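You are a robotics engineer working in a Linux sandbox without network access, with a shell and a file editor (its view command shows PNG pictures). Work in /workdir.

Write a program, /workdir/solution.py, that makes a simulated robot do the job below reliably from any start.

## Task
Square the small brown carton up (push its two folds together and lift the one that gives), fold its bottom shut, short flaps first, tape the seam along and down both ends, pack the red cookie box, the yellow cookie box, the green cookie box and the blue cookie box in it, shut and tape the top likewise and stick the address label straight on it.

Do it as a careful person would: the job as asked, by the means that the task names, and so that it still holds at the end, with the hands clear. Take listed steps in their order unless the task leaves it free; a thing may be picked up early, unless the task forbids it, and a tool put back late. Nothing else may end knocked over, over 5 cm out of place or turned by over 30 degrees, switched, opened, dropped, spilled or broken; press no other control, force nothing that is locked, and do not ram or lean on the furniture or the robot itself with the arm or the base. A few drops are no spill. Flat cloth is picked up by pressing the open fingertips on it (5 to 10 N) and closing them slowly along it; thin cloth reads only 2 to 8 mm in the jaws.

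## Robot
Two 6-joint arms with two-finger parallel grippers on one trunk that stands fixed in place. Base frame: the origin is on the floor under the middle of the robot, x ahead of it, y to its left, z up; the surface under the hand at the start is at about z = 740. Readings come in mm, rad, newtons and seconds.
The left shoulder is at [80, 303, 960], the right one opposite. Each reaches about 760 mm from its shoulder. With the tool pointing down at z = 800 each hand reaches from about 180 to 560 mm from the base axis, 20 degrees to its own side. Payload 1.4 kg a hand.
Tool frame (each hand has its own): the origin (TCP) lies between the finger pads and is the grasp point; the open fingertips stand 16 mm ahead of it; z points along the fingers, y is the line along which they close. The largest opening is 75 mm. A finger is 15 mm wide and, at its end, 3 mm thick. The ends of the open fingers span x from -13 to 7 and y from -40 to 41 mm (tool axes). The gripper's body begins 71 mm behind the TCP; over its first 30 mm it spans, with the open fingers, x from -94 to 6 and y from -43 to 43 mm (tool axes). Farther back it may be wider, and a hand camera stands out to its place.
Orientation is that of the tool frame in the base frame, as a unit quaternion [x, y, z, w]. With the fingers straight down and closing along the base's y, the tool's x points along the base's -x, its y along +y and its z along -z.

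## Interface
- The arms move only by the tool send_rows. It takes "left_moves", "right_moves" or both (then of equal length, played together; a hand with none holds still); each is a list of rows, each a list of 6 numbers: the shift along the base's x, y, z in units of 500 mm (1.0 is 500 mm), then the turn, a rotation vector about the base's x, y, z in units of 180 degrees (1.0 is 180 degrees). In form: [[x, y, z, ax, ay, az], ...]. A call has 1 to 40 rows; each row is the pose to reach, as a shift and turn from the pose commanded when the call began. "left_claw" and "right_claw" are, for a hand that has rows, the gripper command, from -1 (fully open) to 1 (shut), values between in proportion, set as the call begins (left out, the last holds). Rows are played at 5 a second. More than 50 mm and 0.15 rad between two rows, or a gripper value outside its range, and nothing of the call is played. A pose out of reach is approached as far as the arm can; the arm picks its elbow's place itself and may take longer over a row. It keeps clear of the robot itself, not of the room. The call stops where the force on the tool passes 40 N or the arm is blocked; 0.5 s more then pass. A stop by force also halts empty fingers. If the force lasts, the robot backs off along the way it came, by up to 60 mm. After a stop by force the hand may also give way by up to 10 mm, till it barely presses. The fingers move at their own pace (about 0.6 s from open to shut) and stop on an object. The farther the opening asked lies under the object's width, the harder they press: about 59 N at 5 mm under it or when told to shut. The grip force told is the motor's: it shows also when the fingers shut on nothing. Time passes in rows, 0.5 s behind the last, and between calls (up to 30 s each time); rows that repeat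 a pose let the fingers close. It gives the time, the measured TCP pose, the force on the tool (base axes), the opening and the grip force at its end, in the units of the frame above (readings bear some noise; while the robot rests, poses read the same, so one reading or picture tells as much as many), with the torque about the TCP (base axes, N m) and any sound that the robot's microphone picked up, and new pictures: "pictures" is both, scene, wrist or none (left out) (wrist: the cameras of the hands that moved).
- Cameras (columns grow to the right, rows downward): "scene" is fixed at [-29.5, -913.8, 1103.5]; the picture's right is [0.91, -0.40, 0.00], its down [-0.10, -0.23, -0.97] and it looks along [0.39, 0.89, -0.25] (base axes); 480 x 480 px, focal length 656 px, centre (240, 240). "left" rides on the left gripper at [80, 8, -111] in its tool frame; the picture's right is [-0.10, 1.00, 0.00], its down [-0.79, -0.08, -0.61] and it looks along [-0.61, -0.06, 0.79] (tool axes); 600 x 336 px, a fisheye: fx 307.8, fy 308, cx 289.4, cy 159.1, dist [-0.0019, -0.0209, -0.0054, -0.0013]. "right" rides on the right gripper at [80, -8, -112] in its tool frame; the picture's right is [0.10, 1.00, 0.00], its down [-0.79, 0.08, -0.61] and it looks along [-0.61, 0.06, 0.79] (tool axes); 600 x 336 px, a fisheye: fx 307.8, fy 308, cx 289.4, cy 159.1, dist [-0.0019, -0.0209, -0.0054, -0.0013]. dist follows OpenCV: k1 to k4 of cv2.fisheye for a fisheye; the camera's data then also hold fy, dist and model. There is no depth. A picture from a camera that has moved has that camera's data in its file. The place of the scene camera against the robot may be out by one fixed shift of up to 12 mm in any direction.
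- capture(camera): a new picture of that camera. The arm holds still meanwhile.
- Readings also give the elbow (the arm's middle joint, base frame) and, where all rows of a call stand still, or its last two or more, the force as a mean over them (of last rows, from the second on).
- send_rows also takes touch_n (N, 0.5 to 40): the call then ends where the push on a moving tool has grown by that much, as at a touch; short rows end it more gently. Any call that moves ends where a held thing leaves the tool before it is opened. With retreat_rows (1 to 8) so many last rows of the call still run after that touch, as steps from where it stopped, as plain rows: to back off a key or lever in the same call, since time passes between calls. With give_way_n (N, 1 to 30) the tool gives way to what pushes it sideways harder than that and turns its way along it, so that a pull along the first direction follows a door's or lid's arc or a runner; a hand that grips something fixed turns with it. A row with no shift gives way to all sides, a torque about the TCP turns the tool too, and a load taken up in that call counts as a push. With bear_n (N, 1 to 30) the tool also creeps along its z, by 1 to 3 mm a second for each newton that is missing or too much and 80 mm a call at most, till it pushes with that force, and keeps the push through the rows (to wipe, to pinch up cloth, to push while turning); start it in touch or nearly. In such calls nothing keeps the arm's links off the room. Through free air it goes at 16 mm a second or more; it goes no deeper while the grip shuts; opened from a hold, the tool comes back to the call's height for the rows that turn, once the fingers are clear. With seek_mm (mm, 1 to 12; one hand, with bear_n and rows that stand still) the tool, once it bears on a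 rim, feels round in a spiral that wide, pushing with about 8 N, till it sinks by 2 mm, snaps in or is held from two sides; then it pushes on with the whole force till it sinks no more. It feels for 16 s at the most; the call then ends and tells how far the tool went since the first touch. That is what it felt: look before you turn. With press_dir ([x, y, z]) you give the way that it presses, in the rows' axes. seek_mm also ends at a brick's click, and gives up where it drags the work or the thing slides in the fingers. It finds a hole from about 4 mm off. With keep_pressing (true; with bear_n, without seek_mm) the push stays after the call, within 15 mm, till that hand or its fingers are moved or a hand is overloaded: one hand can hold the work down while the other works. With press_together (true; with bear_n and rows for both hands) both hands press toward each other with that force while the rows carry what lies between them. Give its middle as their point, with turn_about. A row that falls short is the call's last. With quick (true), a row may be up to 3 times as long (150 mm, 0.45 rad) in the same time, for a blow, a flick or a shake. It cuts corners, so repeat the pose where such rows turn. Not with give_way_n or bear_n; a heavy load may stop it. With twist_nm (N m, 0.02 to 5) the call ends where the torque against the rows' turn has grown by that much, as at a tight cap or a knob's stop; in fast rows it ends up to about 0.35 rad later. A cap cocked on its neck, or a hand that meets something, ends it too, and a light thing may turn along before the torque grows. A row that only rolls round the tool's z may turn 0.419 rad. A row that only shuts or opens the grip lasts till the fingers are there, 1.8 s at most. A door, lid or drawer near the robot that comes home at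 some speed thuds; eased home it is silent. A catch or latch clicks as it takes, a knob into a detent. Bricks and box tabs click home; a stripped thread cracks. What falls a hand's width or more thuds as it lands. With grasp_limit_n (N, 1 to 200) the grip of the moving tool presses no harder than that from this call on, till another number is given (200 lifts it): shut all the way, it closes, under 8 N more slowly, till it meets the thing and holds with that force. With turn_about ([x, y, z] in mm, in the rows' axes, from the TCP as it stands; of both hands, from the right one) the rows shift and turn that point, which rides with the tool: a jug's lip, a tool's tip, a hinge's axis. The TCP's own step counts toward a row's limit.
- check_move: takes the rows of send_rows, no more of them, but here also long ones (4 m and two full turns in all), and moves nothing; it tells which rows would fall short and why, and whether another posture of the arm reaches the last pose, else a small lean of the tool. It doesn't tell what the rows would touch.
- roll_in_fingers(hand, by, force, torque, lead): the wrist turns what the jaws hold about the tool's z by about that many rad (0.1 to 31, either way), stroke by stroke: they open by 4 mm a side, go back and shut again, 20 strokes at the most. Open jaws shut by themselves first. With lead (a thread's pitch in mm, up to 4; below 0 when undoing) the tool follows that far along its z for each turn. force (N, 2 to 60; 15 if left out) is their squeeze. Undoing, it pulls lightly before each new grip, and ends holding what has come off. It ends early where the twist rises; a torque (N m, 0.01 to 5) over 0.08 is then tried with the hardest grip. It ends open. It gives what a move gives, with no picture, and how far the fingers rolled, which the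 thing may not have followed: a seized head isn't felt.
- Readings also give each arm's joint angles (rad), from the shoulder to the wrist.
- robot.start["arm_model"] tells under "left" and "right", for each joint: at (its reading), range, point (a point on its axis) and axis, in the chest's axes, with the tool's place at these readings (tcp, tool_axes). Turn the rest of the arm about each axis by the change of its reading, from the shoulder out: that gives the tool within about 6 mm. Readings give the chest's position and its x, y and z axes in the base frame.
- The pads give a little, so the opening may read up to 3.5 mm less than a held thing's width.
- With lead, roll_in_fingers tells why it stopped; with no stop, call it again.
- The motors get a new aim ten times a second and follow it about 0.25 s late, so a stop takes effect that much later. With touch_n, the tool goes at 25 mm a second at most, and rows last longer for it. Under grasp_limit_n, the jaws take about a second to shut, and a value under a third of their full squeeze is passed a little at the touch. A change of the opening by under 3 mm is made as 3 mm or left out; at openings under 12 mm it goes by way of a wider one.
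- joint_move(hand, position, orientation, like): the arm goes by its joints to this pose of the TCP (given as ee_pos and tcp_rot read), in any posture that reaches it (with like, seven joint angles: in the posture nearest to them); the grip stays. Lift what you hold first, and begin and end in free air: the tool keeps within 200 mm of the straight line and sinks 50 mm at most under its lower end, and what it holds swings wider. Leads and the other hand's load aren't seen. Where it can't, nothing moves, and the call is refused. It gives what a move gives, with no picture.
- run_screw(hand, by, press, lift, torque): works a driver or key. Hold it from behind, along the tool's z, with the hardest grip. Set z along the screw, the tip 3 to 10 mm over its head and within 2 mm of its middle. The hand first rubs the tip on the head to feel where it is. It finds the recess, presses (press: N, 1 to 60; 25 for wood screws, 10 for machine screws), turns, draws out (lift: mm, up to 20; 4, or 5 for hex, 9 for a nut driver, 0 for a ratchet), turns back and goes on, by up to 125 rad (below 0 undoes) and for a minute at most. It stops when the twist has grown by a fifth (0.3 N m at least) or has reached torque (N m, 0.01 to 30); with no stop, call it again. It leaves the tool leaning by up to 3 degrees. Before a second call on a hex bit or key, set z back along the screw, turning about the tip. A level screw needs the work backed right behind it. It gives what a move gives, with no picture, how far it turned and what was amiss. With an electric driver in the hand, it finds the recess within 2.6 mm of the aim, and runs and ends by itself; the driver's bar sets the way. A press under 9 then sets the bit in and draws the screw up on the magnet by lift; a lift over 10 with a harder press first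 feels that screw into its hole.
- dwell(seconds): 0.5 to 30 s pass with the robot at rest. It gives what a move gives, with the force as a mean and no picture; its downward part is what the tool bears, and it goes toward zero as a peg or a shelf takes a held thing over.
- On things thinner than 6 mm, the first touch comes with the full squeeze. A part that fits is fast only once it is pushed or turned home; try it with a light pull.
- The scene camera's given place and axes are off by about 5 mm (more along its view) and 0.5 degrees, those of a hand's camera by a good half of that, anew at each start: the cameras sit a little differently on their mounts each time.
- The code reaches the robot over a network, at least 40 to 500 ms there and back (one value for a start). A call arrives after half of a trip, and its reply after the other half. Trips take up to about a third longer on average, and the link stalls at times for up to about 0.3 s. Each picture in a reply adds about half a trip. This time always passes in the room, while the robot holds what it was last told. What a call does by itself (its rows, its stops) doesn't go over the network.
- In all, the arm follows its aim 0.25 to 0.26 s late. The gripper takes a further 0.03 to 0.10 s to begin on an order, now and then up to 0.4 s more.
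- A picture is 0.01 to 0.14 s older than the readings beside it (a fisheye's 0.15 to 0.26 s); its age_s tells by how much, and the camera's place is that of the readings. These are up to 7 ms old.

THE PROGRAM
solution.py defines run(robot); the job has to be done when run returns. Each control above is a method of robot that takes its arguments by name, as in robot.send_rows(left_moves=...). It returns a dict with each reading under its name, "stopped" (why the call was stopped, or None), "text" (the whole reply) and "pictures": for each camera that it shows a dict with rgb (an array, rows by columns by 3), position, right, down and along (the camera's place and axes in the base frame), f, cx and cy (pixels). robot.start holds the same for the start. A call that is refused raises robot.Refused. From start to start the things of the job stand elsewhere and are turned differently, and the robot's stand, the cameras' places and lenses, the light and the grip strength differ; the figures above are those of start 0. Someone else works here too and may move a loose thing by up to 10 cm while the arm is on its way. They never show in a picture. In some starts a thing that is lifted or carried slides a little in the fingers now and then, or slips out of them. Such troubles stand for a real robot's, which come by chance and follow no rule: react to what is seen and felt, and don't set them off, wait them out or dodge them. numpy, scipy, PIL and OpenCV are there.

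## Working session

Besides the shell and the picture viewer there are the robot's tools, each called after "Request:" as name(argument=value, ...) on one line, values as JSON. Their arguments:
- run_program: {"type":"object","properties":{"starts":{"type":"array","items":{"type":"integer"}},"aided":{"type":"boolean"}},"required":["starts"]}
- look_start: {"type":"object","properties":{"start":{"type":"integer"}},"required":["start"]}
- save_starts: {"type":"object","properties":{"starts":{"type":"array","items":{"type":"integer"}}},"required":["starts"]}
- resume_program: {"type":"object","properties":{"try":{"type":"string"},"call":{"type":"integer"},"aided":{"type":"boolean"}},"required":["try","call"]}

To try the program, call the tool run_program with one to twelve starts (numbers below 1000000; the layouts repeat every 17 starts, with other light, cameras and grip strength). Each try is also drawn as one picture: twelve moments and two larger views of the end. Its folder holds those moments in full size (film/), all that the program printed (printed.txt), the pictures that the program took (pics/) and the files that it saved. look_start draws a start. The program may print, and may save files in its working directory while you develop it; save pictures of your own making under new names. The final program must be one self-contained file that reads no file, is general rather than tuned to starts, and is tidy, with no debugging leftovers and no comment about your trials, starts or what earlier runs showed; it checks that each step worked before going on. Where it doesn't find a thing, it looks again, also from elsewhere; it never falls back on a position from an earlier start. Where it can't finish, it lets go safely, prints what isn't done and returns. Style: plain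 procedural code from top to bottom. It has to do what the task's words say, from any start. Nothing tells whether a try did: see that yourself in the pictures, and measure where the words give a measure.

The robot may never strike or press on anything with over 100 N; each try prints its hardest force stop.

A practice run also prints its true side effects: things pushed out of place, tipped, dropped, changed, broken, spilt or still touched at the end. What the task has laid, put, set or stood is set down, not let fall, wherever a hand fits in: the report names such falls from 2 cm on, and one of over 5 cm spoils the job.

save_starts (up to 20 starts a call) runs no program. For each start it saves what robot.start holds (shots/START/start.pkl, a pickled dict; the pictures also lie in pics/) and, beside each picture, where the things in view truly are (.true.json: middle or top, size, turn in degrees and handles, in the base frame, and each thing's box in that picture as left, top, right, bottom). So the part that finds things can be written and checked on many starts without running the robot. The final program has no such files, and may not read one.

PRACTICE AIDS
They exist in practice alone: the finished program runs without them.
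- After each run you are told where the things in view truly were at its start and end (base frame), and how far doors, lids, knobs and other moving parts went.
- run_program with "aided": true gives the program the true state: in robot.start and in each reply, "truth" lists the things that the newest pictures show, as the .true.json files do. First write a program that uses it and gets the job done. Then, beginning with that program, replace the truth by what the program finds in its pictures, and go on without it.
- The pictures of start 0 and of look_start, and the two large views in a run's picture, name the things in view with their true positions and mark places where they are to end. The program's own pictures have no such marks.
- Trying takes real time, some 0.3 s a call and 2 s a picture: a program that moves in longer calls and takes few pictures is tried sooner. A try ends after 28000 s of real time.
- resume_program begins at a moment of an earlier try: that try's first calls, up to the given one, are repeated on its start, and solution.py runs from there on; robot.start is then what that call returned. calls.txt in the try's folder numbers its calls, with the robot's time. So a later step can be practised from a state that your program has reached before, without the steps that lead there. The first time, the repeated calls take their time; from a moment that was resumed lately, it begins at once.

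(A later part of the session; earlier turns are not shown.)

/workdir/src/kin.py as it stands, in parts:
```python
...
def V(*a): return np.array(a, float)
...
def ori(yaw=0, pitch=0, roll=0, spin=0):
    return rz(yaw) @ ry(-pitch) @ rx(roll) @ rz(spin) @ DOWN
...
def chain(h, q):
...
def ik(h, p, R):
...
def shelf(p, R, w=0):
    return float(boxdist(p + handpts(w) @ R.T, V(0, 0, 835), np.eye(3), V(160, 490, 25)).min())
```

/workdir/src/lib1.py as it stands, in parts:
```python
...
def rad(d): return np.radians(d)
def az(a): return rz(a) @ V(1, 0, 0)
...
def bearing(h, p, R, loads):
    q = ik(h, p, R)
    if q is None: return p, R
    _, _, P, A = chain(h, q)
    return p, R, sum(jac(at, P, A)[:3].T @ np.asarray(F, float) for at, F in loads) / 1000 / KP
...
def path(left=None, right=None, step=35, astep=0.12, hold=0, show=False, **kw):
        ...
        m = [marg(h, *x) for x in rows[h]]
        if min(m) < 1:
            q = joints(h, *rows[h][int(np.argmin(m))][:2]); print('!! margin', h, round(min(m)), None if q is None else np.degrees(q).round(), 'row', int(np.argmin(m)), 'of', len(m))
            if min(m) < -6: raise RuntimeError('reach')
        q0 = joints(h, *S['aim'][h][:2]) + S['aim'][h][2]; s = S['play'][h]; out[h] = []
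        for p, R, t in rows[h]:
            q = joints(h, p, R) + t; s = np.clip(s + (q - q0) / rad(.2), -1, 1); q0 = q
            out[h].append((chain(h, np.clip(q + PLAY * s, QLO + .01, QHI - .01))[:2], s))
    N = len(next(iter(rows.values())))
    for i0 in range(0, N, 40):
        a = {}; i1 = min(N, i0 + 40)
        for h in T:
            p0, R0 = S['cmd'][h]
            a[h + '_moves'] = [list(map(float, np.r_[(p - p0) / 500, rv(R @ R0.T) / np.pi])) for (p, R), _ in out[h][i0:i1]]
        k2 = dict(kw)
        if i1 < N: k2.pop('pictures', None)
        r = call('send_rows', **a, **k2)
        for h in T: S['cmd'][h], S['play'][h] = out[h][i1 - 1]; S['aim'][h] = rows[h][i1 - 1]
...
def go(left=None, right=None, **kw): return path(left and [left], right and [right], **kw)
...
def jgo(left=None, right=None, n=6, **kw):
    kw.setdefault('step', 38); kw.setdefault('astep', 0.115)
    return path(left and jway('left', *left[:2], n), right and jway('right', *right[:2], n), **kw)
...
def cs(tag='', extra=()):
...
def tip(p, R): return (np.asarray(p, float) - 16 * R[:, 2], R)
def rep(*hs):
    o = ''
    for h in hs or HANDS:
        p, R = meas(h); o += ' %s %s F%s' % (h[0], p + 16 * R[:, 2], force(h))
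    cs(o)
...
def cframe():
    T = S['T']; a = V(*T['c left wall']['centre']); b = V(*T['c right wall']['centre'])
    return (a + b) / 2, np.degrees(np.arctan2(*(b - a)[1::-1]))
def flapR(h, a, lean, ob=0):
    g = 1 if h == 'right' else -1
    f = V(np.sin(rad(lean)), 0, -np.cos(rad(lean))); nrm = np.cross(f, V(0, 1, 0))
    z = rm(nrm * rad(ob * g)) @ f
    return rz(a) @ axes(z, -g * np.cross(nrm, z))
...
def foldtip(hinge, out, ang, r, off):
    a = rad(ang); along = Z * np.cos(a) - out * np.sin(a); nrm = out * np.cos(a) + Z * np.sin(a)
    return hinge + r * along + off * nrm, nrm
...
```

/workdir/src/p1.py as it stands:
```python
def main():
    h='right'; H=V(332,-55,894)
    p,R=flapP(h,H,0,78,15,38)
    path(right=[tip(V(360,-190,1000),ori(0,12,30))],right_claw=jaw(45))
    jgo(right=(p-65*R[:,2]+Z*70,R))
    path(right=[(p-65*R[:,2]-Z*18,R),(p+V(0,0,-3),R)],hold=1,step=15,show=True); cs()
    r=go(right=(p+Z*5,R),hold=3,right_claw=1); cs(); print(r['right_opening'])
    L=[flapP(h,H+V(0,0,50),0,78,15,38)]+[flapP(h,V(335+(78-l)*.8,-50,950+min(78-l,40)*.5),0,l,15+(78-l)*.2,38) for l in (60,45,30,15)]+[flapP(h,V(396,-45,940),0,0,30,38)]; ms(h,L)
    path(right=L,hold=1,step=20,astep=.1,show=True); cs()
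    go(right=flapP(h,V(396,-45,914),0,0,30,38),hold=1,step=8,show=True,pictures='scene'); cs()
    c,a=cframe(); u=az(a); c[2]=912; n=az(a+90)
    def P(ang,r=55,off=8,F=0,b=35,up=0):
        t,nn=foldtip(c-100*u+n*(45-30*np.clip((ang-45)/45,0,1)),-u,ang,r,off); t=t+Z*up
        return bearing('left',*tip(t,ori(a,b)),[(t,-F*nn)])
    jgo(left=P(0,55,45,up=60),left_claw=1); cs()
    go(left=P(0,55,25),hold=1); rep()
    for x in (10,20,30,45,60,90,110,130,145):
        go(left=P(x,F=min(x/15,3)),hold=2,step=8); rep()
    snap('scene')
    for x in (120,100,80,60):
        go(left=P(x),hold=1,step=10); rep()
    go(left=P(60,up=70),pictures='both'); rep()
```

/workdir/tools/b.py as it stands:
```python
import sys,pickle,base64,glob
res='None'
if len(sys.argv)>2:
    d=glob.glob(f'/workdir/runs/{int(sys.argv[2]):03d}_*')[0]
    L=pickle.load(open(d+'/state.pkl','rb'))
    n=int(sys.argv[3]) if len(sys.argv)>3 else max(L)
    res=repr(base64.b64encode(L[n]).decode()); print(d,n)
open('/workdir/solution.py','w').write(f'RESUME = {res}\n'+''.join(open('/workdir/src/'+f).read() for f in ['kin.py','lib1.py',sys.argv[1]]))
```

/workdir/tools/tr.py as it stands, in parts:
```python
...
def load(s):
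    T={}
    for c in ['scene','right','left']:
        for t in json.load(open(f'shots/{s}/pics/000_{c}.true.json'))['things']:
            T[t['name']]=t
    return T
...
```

View /workdir/view/a.png

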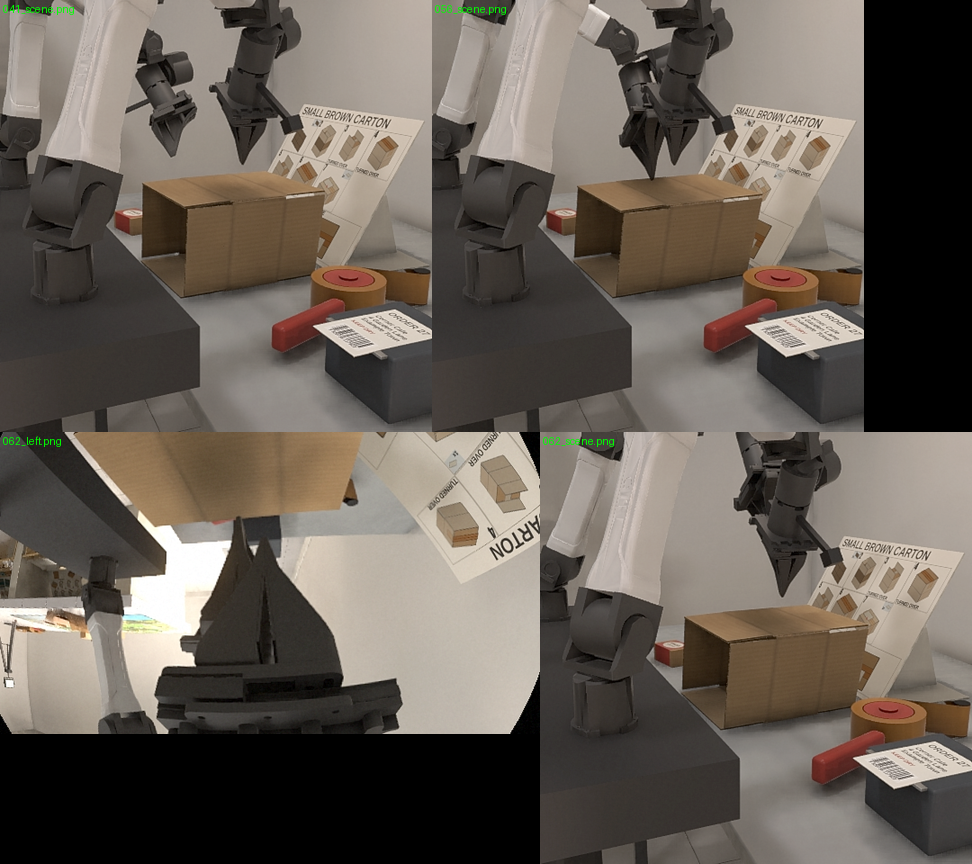

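```bash
cd /workdir && python3 - <<'E'
s=open('src/lib1.py').read()
s=s.replace("    N = len(next(iter(rows.values())))\n","        w = [shelf(*x[0], S['last'][h + '_opening']) for x in out[h]]\n        if min(w) < 15: print('!! shelf', h, round(min(w)), 'row', int(np.argmin(w)), 'of', len(w))\n    N = len(next(iter(rows.values())))\n")
open('src/lib1.py','w').write(s)
s=open('src/p1.py').read()
a=s.index("    jgo(right=(p-65"); b=s.index("    r=go(right=(p+Z*5")
s=s[:a]+"""    def low(x,z,l):
        R=flapR(h,0,l,15); return V(x,H[1]-4,z)-16*R[:,2]-22*R[:,1],R
    jgo(right=low(240,950,50))
    path(right=[low(240,878,50),low(270,876,62),low(305,876,76)],hold=1,step=15,show=True); cs()
"""+s[b:]
s=s.replace("print(r['right_opening'])","print(r['right_opening']); assert r['right_opening']>.5")
open('src/p1.py','w').write(s)
E
cat > /tmp/a.py <<'E'
import sys,pickle; sys.path.insert(0,'/workdir/src')
from kin import *
for d,n in (('041_start0',26),('037_start0',26)):
    S=pickle.loads(pickle.load(open(f'/workdir/runs/{d}/state.pkl','rb'))[n]); r=S['last']
    p,R=V(*r['right_ee_pos']),Rot.from_quat(r['right_tcp_rot']).as_matrix(); print(p,R[:,2]*100,shelf(p,R,45),chain('right',ik('right',p,R))[2][3:])
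E
python3 /tmp/a.py; python3 tools/b.py p1.py 32 23
```

```text
[252.5 -76.2 897.6] [ 94.   24.2 -23.9] 9.828439633974995 [[  78.2 -134.2  978.3]
 [  84.8  -73.9  936. ]
 [ 118.   -65.4  927.5]]
[285.4 -16.5 897.2] [ 91.9  33.8 -20.2] 19.98513255140787 [[103.4 -98.9 960.4]
 [118.  -31.4 933.8]
 [150.4 -19.4 926.7]]
/workdir/runs/032_start0 23
```

Request:
resume_program(try="032_start0", call=23, aided=true)

```text
start 0: the program ran to its end; ended at 78 s after 23 calls; force stops 0; side effects: post carton back bottom is still touched; picture: runs/042_start0/film.png
truly, at the start (base frame, mm): small brown carton middle [350.0, 84.0, 741.0], turned -99.0 degrees; red cookie box middle [305.0, 311.0, 759.0], turned -77.0 degrees; small brown carton inside top [306.0, 91.0, 818.0], turned -99.0 degrees; yellow cookie box middle [413.0, 425.0, 759.0], turned -144.0 degrees; green cookie box middle [437.0, 292.0, 759.0], turned -54.0 degrees; blue cookie box middle [534.0, 454.0, 759.0], turned 179.0 degrees; address label middle [371.0, -434.0, 815.0], turned -90.0 degrees; small brown carton back bottom flap middle [239.0, -50.0, 750.0], turned to 0.0 degrees (shut 90.0, open 0.0); small brown carton back wall middle [326.0, -64.0, 750.0], turned to 178.0 degrees (shut 90.0, open 0.0); small brown carton right wall middle [322.0, -89.0, 744.0], turned to 2.0 degrees (shut 90.0, open 0.0); small brown carton front bottom flap middle [263.0, 98.0, 741.0], turned to 0.0 degrees (shut 90.0, open 0.0); small brown carton left bottom flap middle [271.0, 122.0, 748.0], turned to 0.0 degrees (shut 90.0, open 0.0); small brown carton left wall middle [354.0, 108.0, 748.0], turned to 2.0 degrees (shut 90.0, open 0.0); small brown carton back top flap middle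 [413.0, -78.0, 750.0], turned to 0.0 degrees (shut 90.0, open 0.0); small brown carton right top flap middle [405.0, -103.0, 744.0], turned to -0.0 degrees (shut 90.0, open 0.0); small brown carton front top flap middle [437.0, 70.0, 741.0], turned to 0.0 degrees (shut 90.0, open 0.0)
truly, at the end (base frame, mm): small brown carton middle [252.0, -21.0, 866.0], turned -92.0 degrees; red cookie box middle [305.0, 311.0, 759.0], turned -77.0 degrees; green cookie box middle [437.0, 292.0, 759.0], turned -54.0 degrees; blue cookie box middle [534.0, 454.0, 759.0], turned 179.0 degrees; address label middle [371.0, -434.0, 815.0], turned -90.0 degrees; small brown carton back bottom flap middle [403.0, -14.0, 954.0], turned to 1.8 degrees (shut 90.0, open 0.0); small brown carton left bottom flap middle [332.0, 83.0, 950.0], turned to 1.5 degrees (shut 90.0, open 0.0); small brown carton right bottom flap middle [325.0, -119.0, 950.0], turned to -0.0 degrees (shut 90.0, open 0.0); small brown carton back wall middle [405.0, -14.0, 866.0], turned to 85.3 degrees (shut 90.0, open 0.0); small brown carton right wall middle [325.0, -119.0, 865.0], turned to 94.7 degrees (shut 90.0, open 0.0); small brown carton front bottom flap middle [252.0, -21.0, 954.0], turned to -0.0 degrees (shut 90.0, open 0.0); small brown carton left wall middle [332.0, 84.0, 866.0], turned to 94.7 degrees (shut 90.0, open 0.0); small brown carton back top flap middle [404.0, -14.0, 778.0], turned to 0.2 degrees (shut 90.0, open 0.0); small brown carton right top flap middle [325.0, -119.0, 781.0], turned to -0.0 degrees (shut 90.0, open 0.0); small brown carton front top flap middle [252.0, -21.0, 778.0], turned to 0.5 degrees (shut 90.0, open 0.0); small brown carton left top flap middle [332.0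, 84.0, 781.0], turned to 0.0 degrees (shut 90.0, open 0.0)
truly, parts that move: small brown carton back bottom flap turns from 90 (shut) to 0 (open) degrees: 0 at the start, -7.8 to 6.2 on the way, 1.8 at the end; small brown carton back wall turns from 90 (shut) to 0 (open) degrees: 178 at the start, 62.4 to 178 on the way, 85.3 at the end; small brown carton right wall turns from 90 (shut) to 0 (open) degrees: 2 at the start, 2 to 117.6 on the way, 94.7 at the end; small brown carton front bottom flap turns from 90 (shut) to 0 (open) degrees: 0 at the start, 0 to 0 on the way, -0 at the end; small brown carton left bottom flap turns from 90 (shut) to 0 (open) degrees: 0 at the start, 0 to 2 on the way, 1.5 at the end; small brown carton left wall turns from 90 (shut) to 0 (open) degrees: 2 at the start, 2 to 117.6 on the way, 94.7 at the end; small brown carton back top flap turns from 90 (shut) to 0 (open) degrees: 0 at the start, -2.8 to 0.9 on the way, 0.2 at the end; small brown carton right top flap turns from 90 (shut) to 0 (open) degrees: -0 at the start, -0 to -0 on the way, -0 at the end
 err [-0.6 -0.8 -1.4] [-0.3  0.3  0.2] F [-0.9  0.6  1.2] op 44.8
#26  mid [382.  -4. 818.] y-89 t0 th=83.2 
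#27  mid [383.   0. 822.] y-90 t3 th=80.9 Bb=-8 
2.2
right [22, 37, 51, 49, 32, 19]
#28 r at [394.9 -47.7 974.8] err [-1.1 -2.7 -3.2] [-1.   0.1  0.1] F [-2.8 -0.5 -1.5] op 2.0
#28  mid [320.  34. 898.] y-90 t88 th=80.7 Bb=-2 
#29 r at [397.4 -48.5 961.3] err [ 1.4 -3.5  9.3] [-0.4 -1.1  0. ] F [-0.5 -1.2  6.6] op 2.0
#29  mid [324.  33. 886.] y-90 t88 th=80.7 
#30  mid [324.  33. 886.] y-90 t88 th=80.7 
#31  l [368.3 158.  967.9] F[1.1 0.3 0.5] r [397.9 -40.4 947.4] F[ 0.5 -0.6  6.1] mid [324.  33. 886.] y-90 t88 th=80.7 
#32  l [367.6 129.3 968. ] F[-2.2  1.2 -0.8] r [397.9 -40.4 947.4] F[0.9 0.2 6.1] mid [324.  33. 886.] y-90 t88 th=80.7 
#33  l [368.6 117.4 966.4] F[-2.2  0.8  0.1] r [398.  -40.4 947.4] F[ 1.3 -0.6  5.8] mid [324.  33. 886.] y-90 t88 th=80.7 
#34  l [371.8 112.2 963.9] F[0.2 1.8 1.7] r [398.  -40.4 947.4] F[ 0.5 -0.1  5.2] mid [324.  31. 886.] y-90 t88 th=82.3 
#35  l [369.4 110.8 952.1] F[-0.1  4.6  3.3] r [400.5 -40.5 947.6] F[ 0.6 -1.   4.5] mid [326.  22. 886.] y-90 t90 th=88.6 Bb=2 Lb=2 
#36  l [362.4 103.8 951.1] F[1.7 6.  7.5] r [403.2 -42.3 947.4] F[ 1.8 -2.3  4.8] mid [328.  11. 886.] y-90 t91 th=95.4 Bb=4 Bt=-2 Lb=2 
#37  l [359.8  92.1 940.1] F[ 0.8  6.9 10.7] r [404.8 -44.7 946.9] F[ 1.3 -0.5  5.8] mid [330. -12. 882.] y-90 t93 th=106.7 Bb=6 Bt=-3 
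#38  l [364.4  86.8 924.7] F[-1.4  9.  14.3] r [405.3 -49.5 945.8] F[ 1.8 -1.1  5.4] mid [334. -22. 878.] y-92 t93 th=109.9 Bb=5 Bt=-1 
#39  l [349.   95.2 887.8] F[-0.7  2.5  6.1] r [401.9 -53.7 940.7] F[ 0.7 -0.2  1.2] mid [336. -45. 866.] y-92 t90 th=116.4 Bb=2 Lb=1 
#40  l [347.3  98.  880.7] F[-1.   2.3  7.2] r [401.9 -53.8 940.5] F[ 1.  -2.8  3.1] mid [335. -45. 865.] y-92 t90 th=116 Bb=2 Lb=1 
#42  l [335.2  85.7 892.2] F[-1.1  2.8  0. ] r [401.8 -53.8 940.5] F[ 0.5 -2.8  5.2] mid [336. -46. 865.] y-92 t90 th=117.6 Bb=2 Lb=1 
#43  l [335.6  80.7 907.9] F[-0.8  1.6 -1.2] r [401.8 -53.8 940.5] F[ 0.6 -2.3  4.5] mid [334. -41. 865.] y-92 t90 th=112.7 Bb=2 Lb=2 
#44  l [342.6  82.7 926.7] F[-0.6  0.9 -1. ] r [401.7 -53.7 940.5] F[ 0.7 -1.5  2.7] mid [330. -34. 865.] y-92 t90 th=106.4 Bb=2 Lb=2 
#45  l [356.2  90.4 944.6] F[-1.7  0.  -1.4] r [401.5 -53.5 940.6] F[ 0.1 -1.9  2.3] mid [328. -21. 866.] y-92 t90 th=97.1 Bb=2 Lb=2 
#46  l [ 357.4   90.5 1014.8] F[-2.8  0.5 -1.2] r [401.4 -53.3 940.6] F[-0.2 -1.   2.8] mid [328. -20. 866.] y-92 t90 th=96.7 Bb=2 Lb=2 
calls 46
```

```bash
cd /workdir && head -8 runs/042_start0/printed.txt | cut -c1-200; python3 tools/v.py -c 2 -s .9
```

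```text
#26 r at [294.8 -64.  899.7] err [-0.6 -0.8 -1.4] [-0.3  0.3  0.2] F [-0.9  0.6  1.2] op 44.8
#26  mid [382.  -4. 818.] y-89 t0 th=83.2 
#27  mid [383.   0. 822.] y-90 t3 th=80.9 Bb=-8 
2.2
right [22, 37, 51, 49, 32, 19]
#28 r at [394.9 -47.7 974.8] err [-1.1 -2.7 -3.2] [-1.   0.1  0.1] F [-2.8 -0.5 -1.5] op 2.0
#28  mid [320.  34. 898.] y-90 t88 th=80.7 Bb=-2 
#29 r at [397.4 -48.5 961.3] err [ 1.4 -3.5  9.3] [-0.4 -1.1  0. ] F [-0.5 -1.2  6.6] op 2.0
/workdir/runs/042_start0 ['041_scene', '056_scene', '062_left', '062_scene'] (972, 864)
```

View /workdir/view/a.png

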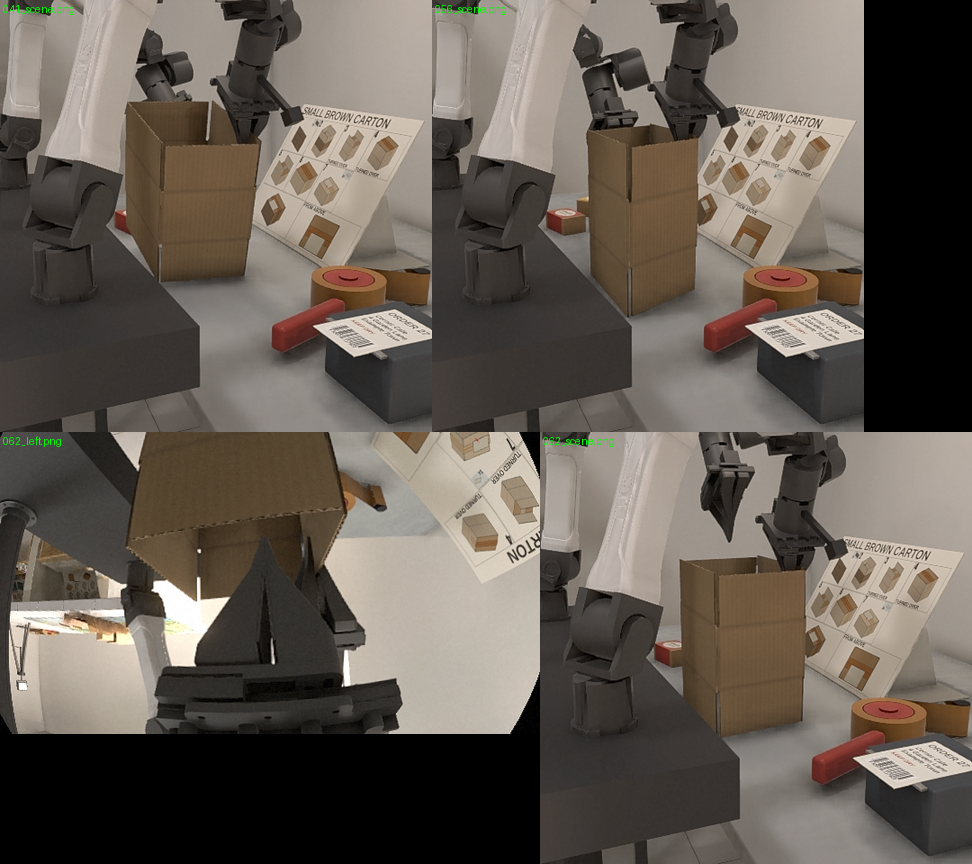

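```bash
cd /workdir && sed -i 's/0,78,15,38/0,78,22,38/g; s/flapR(h,0,l,15)/flapR(h,0,l,22)/; s/0,l,15+(78-l)\*.2,38/0,l,22,38/; s/0,0,30,38/0,0,22,38/g; s/V(x,H\[1\]-4,z)/V(x,H[1]+6-(305-x)*.3,z)/' src/p1.py && python3 tools/b.py p1.py 32 23
```

```text
/workdir/runs/032_start0 23
```

Request:
resume_program(try="032_start0", call=23, aided=true)

```text
start 0: the program ran to its end; ended at 78 s after 23 calls; force stops 0; side effects: post carton back bottom is still touched; picture: runs/043_start0/film.png
truly, at the start (base frame, mm): small brown carton middle [350.0, 84.0, 741.0], turned -99.0 degrees; red cookie box middle [305.0, 311.0, 759.0], turned -77.0 degrees; small brown carton inside top [306.0, 91.0, 818.0], turned -99.0 degrees; yellow cookie box middle [413.0, 425.0, 759.0], turned -144.0 degrees; green cookie box middle [437.0, 292.0, 759.0], turned -54.0 degrees; blue cookie box middle [534.0, 454.0, 759.0], turned 179.0 degrees; address label middle [371.0, -434.0, 815.0], turned -90.0 degrees; small brown carton back bottom flap middle [239.0, -50.0, 750.0], turned to 0.0 degrees (shut 90.0, open 0.0); small brown carton back wall middle [326.0, -64.0, 750.0], turned to 178.0 degrees (shut 90.0, open 0.0); small brown carton right wall middle [322.0, -89.0, 744.0], turned to 2.0 degrees (shut 90.0, open 0.0); small brown carton front bottom flap middle [263.0, 98.0, 741.0], turned to 0.0 degrees (shut 90.0, open 0.0); small brown carton left bottom flap middle [271.0, 122.0, 748.0], turned to 0.0 degrees (shut 90.0, open 0.0); small brown carton left wall middle [354.0, 108.0, 748.0], turned to 2.0 degrees (shut 90.0, open 0.0); small brown carton back top flap middle [413.0, -78.0, 750.0], turned to 0.0 degrees (shut 90.0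, open 0.0); small brown carton right top flap middle [405.0, -103.0, 744.0], turned to -0.0 degrees (shut 90.0, open 0.0); small brown carton front top flap middle [437.0, 70.0, 741.0], turned to 0.0 degrees (shut 90.0, open 0.0)
truly, at the end (base frame, mm): small brown carton middle [246.0, -20.0, 865.0], turned -91.0 degrees; red cookie box middle [305.0, 311.0, 759.0], turned -77.0 degrees; small brown carton inside top [323.0, -21.0, 910.0], turned -91.0 degrees; green cookie box middle [437.0, 292.0, 759.0], turned -54.0 degrees; blue cookie box middle [534.0, 454.0, 759.0], turned 179.0 degrees; address label middle [371.0, -434.0, 815.0], turned -90.0 degrees; small brown carton back bottom flap middle [399.0, -19.0, 953.0], turned to 0.2 degrees (shut 90.0, open 0.0); small brown carton left bottom flap middle [325.0, 82.0, 950.0], turned to 0.6 degrees (shut 90.0, open 0.0); small brown carton back wall middle [400.0, -19.0, 865.0], turned to 88.5 degrees (shut 90.0, open 0.0); small brown carton right bottom flap middle [321.0, -121.0, 950.0], turned to -0.0 degrees (shut 90.0, open 0.0); small brown carton right wall middle [321.0, -121.0, 865.0], turned to 91.5 degrees (shut 90.0, open 0.0); small brown carton front bottom flap middle [246.0, -20.0, 953.0], turned to 0.0 degrees (shut 90.0, open 0.0); small brown carton left wall middle [325.0, 82.0, 865.0], turned to 91.5 degrees (shut 90.0, open 0.0); small brown carton back top flap middle [399.0, -19.0, 778.0], turned to 0.9 degrees (shut 90.0, open 0.0); small brown carton right top flap middle [321.0, -121.0, 781.0], turned to -0.0 degrees (shut 90.0, open 0.0); small brown carton left top flap middle [325.0, 82.0, 781.0], turned to 0.0 degrees (shut 90.0, open 0.0)
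truly, parts that move: small brown carton back bottom flap turns from 90 (shut) to 0 (open) degrees: 0 at the start, -8.1 to 0.6 on the way, 0.2 at the end; small brown carton back wall turns from 90 (shut) to 0 (open) degrees: 178 at the start, 72.9 to 178 on the way, 88.5 at the end; small brown carton right wall turns from 90 (shut) to 0 (open) degrees: 2 at the start, 2 to 107.1 on the way, 91.5 at the end; small brown carton front bottom flap turns from 90 (shut) to 0 (open) degrees: 0 at the start, 0 to 0 on the way, 0 at the end; small brown carton left bottom flap turns from 90 (shut) to 0 (open) degrees: 0 at the start, 0 to 14.9 on the way, 0.6 at the end; small brown carton left wall turns from 90 (shut) to 0 (open) degrees: 2 at the start, 2 to 107.1 on the way, 91.5 at the end; small brown carton back top flap turns from 90 (shut) to 0 (open) degrees: 0 at the start, 0 to 2.7 on the way, 0.9 at the end; small brown carton right top flap turns from 90 (shut) to 0 (open) degrees: -0 at the start, -0 to -0 on the way, -0 at the end
#26 r at [296.9 -53.1 901.7] err [1.  1.9 0.8] [-0.1  0.2  0. ] F [-1.   0.7  1.3] op 44.8
#26  mid [382.  -4. 818.] y-89 t0 th=83.2 
#27  mid [380.  -8. 821.] y-90 t3 th=80 Bb=-8 
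2.2
right [17, 34, 51, 47, 27, 11]
#28 r at [394.9 -47.8 975.6] err [-1.1 -2.8 -2.4] [-0.8  0.4  0. ] F [-3.1 -0.9 -1.7] op 2.0
#28  mid [320.   4. 882.] y-90 t87 th=79.5 Bb=-2 
#29 r at [396.8 -46.8 955.4] err [ 0.8 -1.8  3.4] [-0.4 -0.2  0.1] F [1.5 1.4 3. ] op 2.0
#29  mid [321.   6. 866.] y-90 t90 th=79.5 
#30  mid [321.   6. 866.] y-90 t90 th=79.5 
#31  l [366.5 131.  965.7] F[1.9 0.1 0.7] r [396.9 -41.  940.6] F[1.9 1.2 3.5] mid [321.   6. 866.] y-90 t90 th=79.5 
#32  l [366.5 102.2 967.5] F[-2.1  1.7 -0.8] r [396.8 -40.8 940.6] F[2.3 2.  3.9] mid [321.   6. 866.] y-90 t90 th=79.5 Lb=1 
#33  l [367.4  95.6 964.9] F[-1.8  2.   0.3] r [396.8 -40.8 940.6] F[3.3 1.7 3. ] mid [320.   3. 866.] y-90 t90 th=81.2 Lb=6 
#34  l [368.7  89.2 961.1] F[-0.5  2.8  0.5] r [396.8 -41.  940.6] F[2.8 0.2 3.5] mid [320.  -0. 866.] y-90 t90 th=84 Lb=11 
#35  l [360.9  80.4 948.3] F[0.3 2.7 1. ] r [397.8 -42.6 940.7] F[ 3.3 -0.4  2.9] mid [322. -22. 866.] y-90 t90 th=98.3 Lb=12 
#36  l [348.7  77.1 935.4] F[0.3 4.5 1.1] r [397.7 -44.8 940.2] F[ 3.1 -0.2  3.2] mid [324. -28. 865.] y-90 t90 th=101.1 Lb=11 
#37  l [334.8  74.2 915.9] F[-0.2  5.2  4.9] r [397.4 -47.  940.2] F[ 3.1 -1.   4.3] mid [324. -32. 865.] y-90 t90 th=101.9 Lb=13 
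#38  l [334.6  74.8 905.4] F[-1.6  8.  13. ] r [398.1 -48.6 940.2] F[ 3.5 -1.5  3.6] mid [324. -32. 865.] y-91 t90 th=101.7 Lb=15 
#39  l [336.3  75.  904.3] F[-3.   9.4 21.3] r [399.2 -49.2 940.1] F[ 4.7 -1.7  2.3] mid [325. -33. 865.] y-91 t90 th=101.6 Bt=1 Lb=15 
#40  l [338.8  75.2 902.3] F[-2.8  8.4 22.2] r [400.8 -49.8 940.1] F[ 5.1 -1.9  2.8] mid [326. -34. 865.] y-91 t90 th=101.4 Bt=3 Lb=14 
#42  l [337.6  73.  905.7] F[-2.2  8.4  9.3] r [400.2 -50.  940.1] F[ 3.5 -1.6  3.3] mid [326. -34. 865.] y-91 t90 th=101.5 Bt=2 Lb=14 
#43  l [333.2  70.6 909. ] F[-2.3  5.4 -0.8] r [397.7 -50.5 940.1] F[ 2.  -1.1  4.4] mid [324. -38. 865.] y-91 t90 th=103.7 Lb=13 
#44  l [335.4  66.4 925.9] F[-1.9  3.1 -1. ] r [397.7 -50.5 940.1] F[ 3.  -1.4  2.9] mid [324. -40. 865.] y-91 t90 th=105.9 Lb=10 
#45  l [348.4  69.  941.3] F[-1.6  2.1 -0.6] r [398.8 -50.3 940.2] F[ 2.8 -0.6  2.8] mid [326. -40. 866.] y-91 t90 th=107.1 Bt=1 Lb=8 
#46  l [ 355.7   64.3 1013.8] F[-3.1  1.6 -2.5] r [398.2 -48.8 940.1] F[2.9 0.4 3.5] mid [323. -20. 865.] y-91 t90 th=91.5 
calls 46
```

```bash
cd /workdir && head -4 runs/043_start0/printed.txt | cut -c1-200; python3 tools/v.py -c 2 -s .9
```

```text
#26 r at [296.9 -53.1 901.7] err [1.  1.9 0.8] [-0.1  0.2  0. ] F [-1.   0.7  1.3] op 44.8
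#26  mid [382.  -4. 818.] y-89 t0 th=83.2 
#27  mid [380.  -8. 821.] y-90 t3 th=80 Bb=-8 
2.2
/workdir/runs/043_start0 ['041_scene', '056_scene', '062_left', '062_scene'] (972, 864)
```

View /workdir/view/a.png

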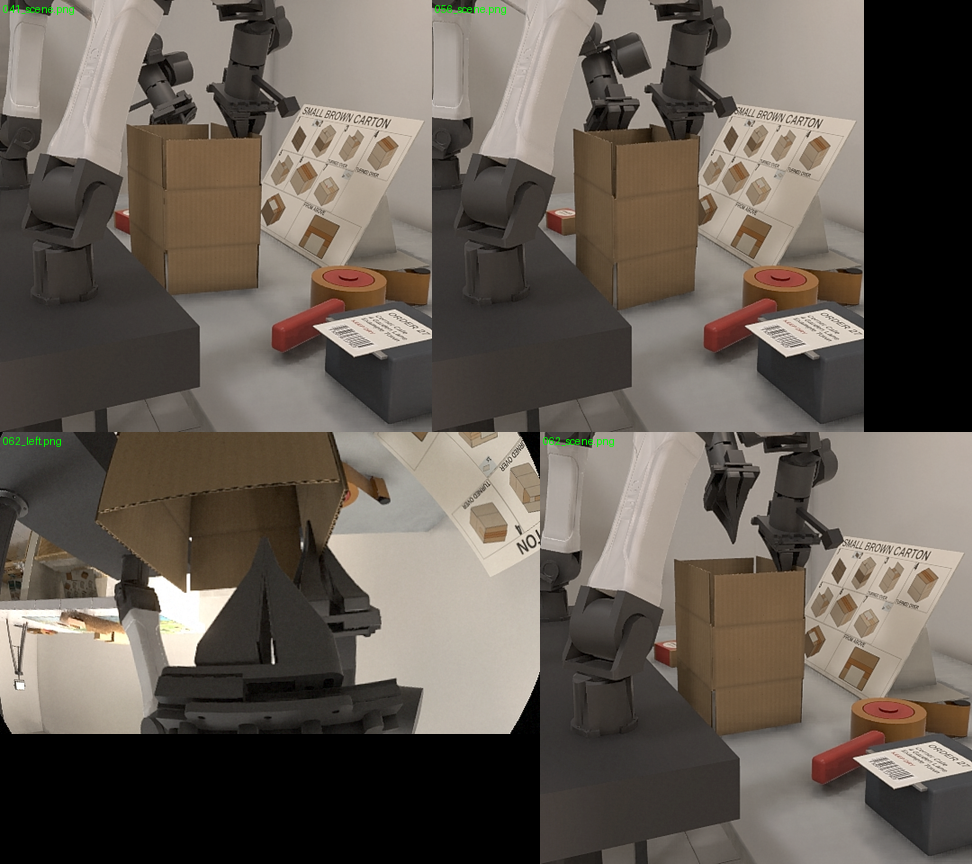

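```bash
cd /workdir
cat > src/p1.py <<'E'
def main():
    def P(ang,d,r=62,off=7,F=0,b=35,up=0):
        T=S['T']; c,a=cframe(); u=az(a); e=az(a+T['c left wall']['now']); out=np.cross(Z,e)
        hinge=V(*T['c left wall']['centre'])+e*(75-d); hinge[2]=912
        t,nn=foldtip(hinge,out,ang,r,off); t=t+Z*up
        return bearing('left',*tip(t,ori(a,b)),[(t,-F*nn)])
    jgo(left=P(0,20,62,35,up=60),left_claw=1); cs()
    go(left=P(0,20,62,15),hold=1); rep('left')
    A=lambda: S['T']['c left bottom flap']['now']
    def until(goal):
        for i in range(12):
            x=A()
            if x>goal-3: break
            go(left=P(min(x+14,goal),20+np.clip(x-40,0,30),F=min(2+x/6,6)),hold=1,step=8); rep('left')
    for goal in (45,90,140):
        until(goal); x=A()
        path(left=[P(x-k,20+np.clip(x-k-40,0,30)) for k in (10,20,30,40,50,60)],hold=1,step=10); rep('left'); print('RELEASED')
    go(left=P(A()-10,50,up=70),pictures='both'); rep()
E
python3 tools/b.py p1.py 43 30
```

```text
/workdir/runs/043_start0 30
```

Request:
resume_program(try="043_start0", call=30, aided=true)

```text
start 0: the program ran to its end; ended at 103 s after 34 calls; force stops 0; side effects: post carton back bottom is still touched; picture: runs/044_start0/film.png
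truly, at the start (base frame, mm): small brown carton middle [350.0, 84.0, 741.0], turned -99.0 degrees; red cookie box middle [305.0, 311.0, 759.0], turned -77.0 degrees; small brown carton inside top [306.0, 91.0, 818.0], turned -99.0 degrees; yellow cookie box middle [413.0, 425.0, 759.0], turned -144.0 degrees; green cookie box middle [437.0, 292.0, 759.0], turned -54.0 degrees; blue cookie box middle [534.0, 454.0, 759.0], turned 179.0 degrees; address label middle [371.0, -434.0, 815.0], turned -90.0 degrees; small brown carton back bottom flap middle [239.0, -50.0, 750.0], turned to 0.0 degrees (shut 90.0, open 0.0); small brown carton back wall middle [326.0, -64.0, 750.0], turned to 178.0 degrees (shut 90.0, open 0.0); small brown carton right wall middle [322.0, -89.0, 744.0], turned to 2.0 degrees (shut 90.0, open 0.0); small brown carton front bottom flap middle [263.0, 98.0, 741.0], turned to 0.0 degrees (shut 90.0, open 0.0); small brown carton left bottom flap middle [271.0, 122.0, 748.0], turned to 0.0 degrees (shut 90.0, open 0.0); small brown carton left wall middle [354.0, 108.0, 748.0], turned to 2.0 degrees (shut 90.0, open 0.0); small brown carton back top flap middle [413.0, -78.0, 750.0], turned to 0.0 degrees (shut 90.0, open 0.0); small brown carton right top flap middle [405.0, -103.0, 744.0], turned to -0.0 degrees (shut 90.0, open 0.0); small brown carton front top flap middle [437.0, 70.0, 741.0], turned to 0.0 degrees (shut 90.0, open 0.0)
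truly, at the end (base frame, mm): small brown carton middle [245.0, -3.0, 866.0], turned -90.0 degrees; red cookie box middle [305.0, 311.0, 759.0], turned -77.0 degrees; small brown carton inside top [321.0, -3.0, 910.0], turned -90.0 degrees; green cookie box middle [437.0, 292.0, 759.0], turned -54.0 degrees; blue cookie box middle [534.0, 454.0, 759.0], turned 179.0 degrees; address label middle [371.0, -434.0, 815.0], turned -90.0 degrees; small brown carton back bottom flap middle [397.0, -12.0, 954.0], turned to 0.7 degrees (shut 90.0, open 0.0); small brown carton right bottom flap middle [322.0, -109.0, 950.0], turned to -0.0 degrees (shut 90.0, open 0.0); small brown carton back wall middle [398.0, -11.0, 866.0], turned to 93.7 degrees (shut 90.0, open 0.0); small brown carton left bottom flap middle [319.0, 75.0, 945.0], turned to 29.8 degrees (shut 90.0, open 0.0); small brown carton right wall middle [322.0, -109.0, 865.0], turned to 86.3 degrees (shut 90.0, open 0.0); small brown carton front bottom flap middle [244.0, -3.0, 954.0], turned to -1.5 degrees (shut 90.0, open 0.0); small brown carton back top flap middle [397.0, -11.0, 778.0], turned to 1.0 degrees (shut 90.0, open 0.0); small brown carton left wall middle [321.0, 94.0, 866.0], turned to 86.3 degrees (shut 90.0, open 0.0); small brown carton right top flap middle [322.0, -109.0, 781.0], turned to -0.0 degrees (shut 90.0, open 0.0); small brown carton front top flap middle [245.0, -3.0, 778.0], turned to 1.2 degrees (shut 90.0, open 0.0)
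truly, parts that move: small brown carton back bottom flap turns from 90 (shut) to 0 (open) degrees: 0 at the start, -8.1 to 0.8 on the way, 0.7 at the end; small brown carton back wall turns from 90 (shut) to 0 (open) degrees: 178 at the start, 93.6 to 178 on the way, 93.7 at the end; small brown carton right wall turns from 90 (shut) to 0 (open) degrees: 2 at the start, 2 to 86.4 on the way, 86.3 at the end; small brown carton front bottom flap turns from 90 (shut) to 0 (open) degrees: 0 at the start, -2.7 to 0 on the way, -1.5 at the end; small brown carton left bottom flap turns from 90 (shut) to 0 (open) degrees: 0 at the start, 0 to 53.3 on the way, 29.8 at the end; small brown carton left wall turns from 90 (shut) to 0 (open) degrees: 2 at the start, 2 to 86.4 on the way, 86.3 at the end; small brown carton back top flap turns from 90 (shut) to 0 (open) degrees: 0 at the start, 0 to 1 on the way, 1 at the end; small brown carton right top flap turns from 90 (shut) to 0 (open) degrees: -0 at the start, -0 to -0 on the way, -0 at the end
90 t90 th=84.6 Fb=-3 Lb=50 
#40  l [366.3  44.6 950.2] F[2.3 5.9 7.2] mid [320.  -4. 866.] y-89 t90 th=85.4 Fb=-2 Lb=51 
#41  l [366.9  43.7 950. ] F[2.9 5.7 8. ] mid [320.  -4. 866.] y-89 t90 th=85.9 Fb=-2 Lb=52 
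#42  l [367.   43.7 949.8] F[1.5 7.6 7.4] mid [320.  -4. 866.] y-89 t90 th=85.9 Fb=-2 Lb=52 
#43  l [367.   43.7 949.8] F[0.9 7.4 7.3] mid [320.  -4. 866.] y-89 t90 th=85.9 Fb=-2 Lb=52 
#44  l [367.   43.7 949.8] F[1.3 6.2 6.5] mid [320.  -4. 866.] y-89 t90 th=85.9 Fb=-2 Lb=52 
#45  l [367.   43.7 949.8] F[1.3 6.6 7.3] mid [320.  -4. 866.] y-89 t90 th=85.9 Fb=-2 Lb=52 
#46  l [367.   43.7 949.8] F[0.2 7.3 8. ] mid [320.  -4. 866.] y-89 t90 th=85.9 Fb=-2 Lb=52 
#47  l [367.   43.7 949.8] F[1.1 6.6 6.1] mid [320.  -4. 866.] y-89 t90 th=85.9 Fb=-2 Lb=52 
#48  l [367.   43.7 949.8] F[1.3 6.8 7.1] mid [320.  -4. 866.] y-89 t90 th=85.9 Fb=-2 Lb=52 
#49  l [367.   43.7 949.8] F[0.7 5.9 7.2] mid [320.  -4. 866.] y-89 t90 th=85.9 Fb=-2 Lb=52 
#50  l [374.6 109.5 971.5] F[ 1.5 -1.2  1.2] mid [320.  -4. 866.] y-89 t90 th=85.7 Fb=-2 Lb=28 
RELEASED
#51  l [365.8  49.  955.5] F[-2.   2.1 -0.7] mid [320.  -4. 866.] y-89 t90 th=85.7 Fb=-2 Lb=46 
#52  l [366.6  42.5 946.9] F[1.  4.2 5.6] mid [322.  -6. 866.] y-90 t90 th=85.8 Fb=-2 Lb=53 
#53  l [367.   41.8 946.5] F[2.6 6.  6.7] mid [322.  -8. 866.] y-90 t90 th=86.4 Bt=1 Fb=-2 Lb=53 
#54  l [367.   41.7 946.5] F[1.7 6.5 5.8] mid [322.  -8. 866.] y-90 t90 th=86.4 Bt=1 Fb=-2 Lb=53 
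#55  l [367.   41.7 946.5] F[1.4 6.8 6.9] mid [322.  -8. 866.] y-90 t90 th=86.4 Bt=1 Fb=-2 Lb=53 
#56  l [367.   41.7 946.5] F[0.8 6.5 7.6] mid [322.  -8. 866.] y-90 t90 th=86.4 Bt=1 Fb=-2 Lb=53 
#57  l [367.   41.7 946.5] F[-0.1  6.3  7. ] mid [322.  -8. 866.] y-90 t90 th=86.4 Bt=1 Fb=-2 Lb=53 
#58  l [367.   41.7 946.4] F[1.8 6.6 6.7] mid [322.  -8. 866.] y-90 t90 th=86.4 Bt=1 Fb=-2 Lb=53 
#59  l [367.   41.7 946.4] F[0.5 5.5 6.2] mid [322.  -8. 866.] y-90 t90 th=86.4 Bt=1 Fb=-2 Lb=53 
#60  l [367.   41.7 946.4] F[0.2 6.5 6.8] mid [322.  -8. 866.] y-90 t90 th=86.4 Bt=1 Fb=-2 Lb=53 
#61  l [367.   41.7 946.4] F[1.1 6.8 7.1] mid [322.  -8. 866.] y-90 t90 th=86.4 Bt=1 Fb=-2 Lb=53 
#62  l [367.   41.7 946.4] F[0.6 6.6 5.3] mid [322.  -8. 866.] y-90 t90 th=86.4 Bt=1 Fb=-2 Lb=53 
#63  l [376.1 104.7 971.6] F[ 2.  -0.7  0.6] mid [321.  -8. 866.] y-90 t90 th=86.3 Bt=1 Fb=-2 Lb=30 
RELEASED
#64  l [ 344.9   79.1 1041.4] F[-1.  -0.1 -1. ] r [397.4 -42.9 940.2] F[2.4 0.3 2.9] mid [322.  -8. 866.] y-90 t90 th=86.3 Bt=1 Fb=-2 Ft=1 Lb=30 
calls 64
```

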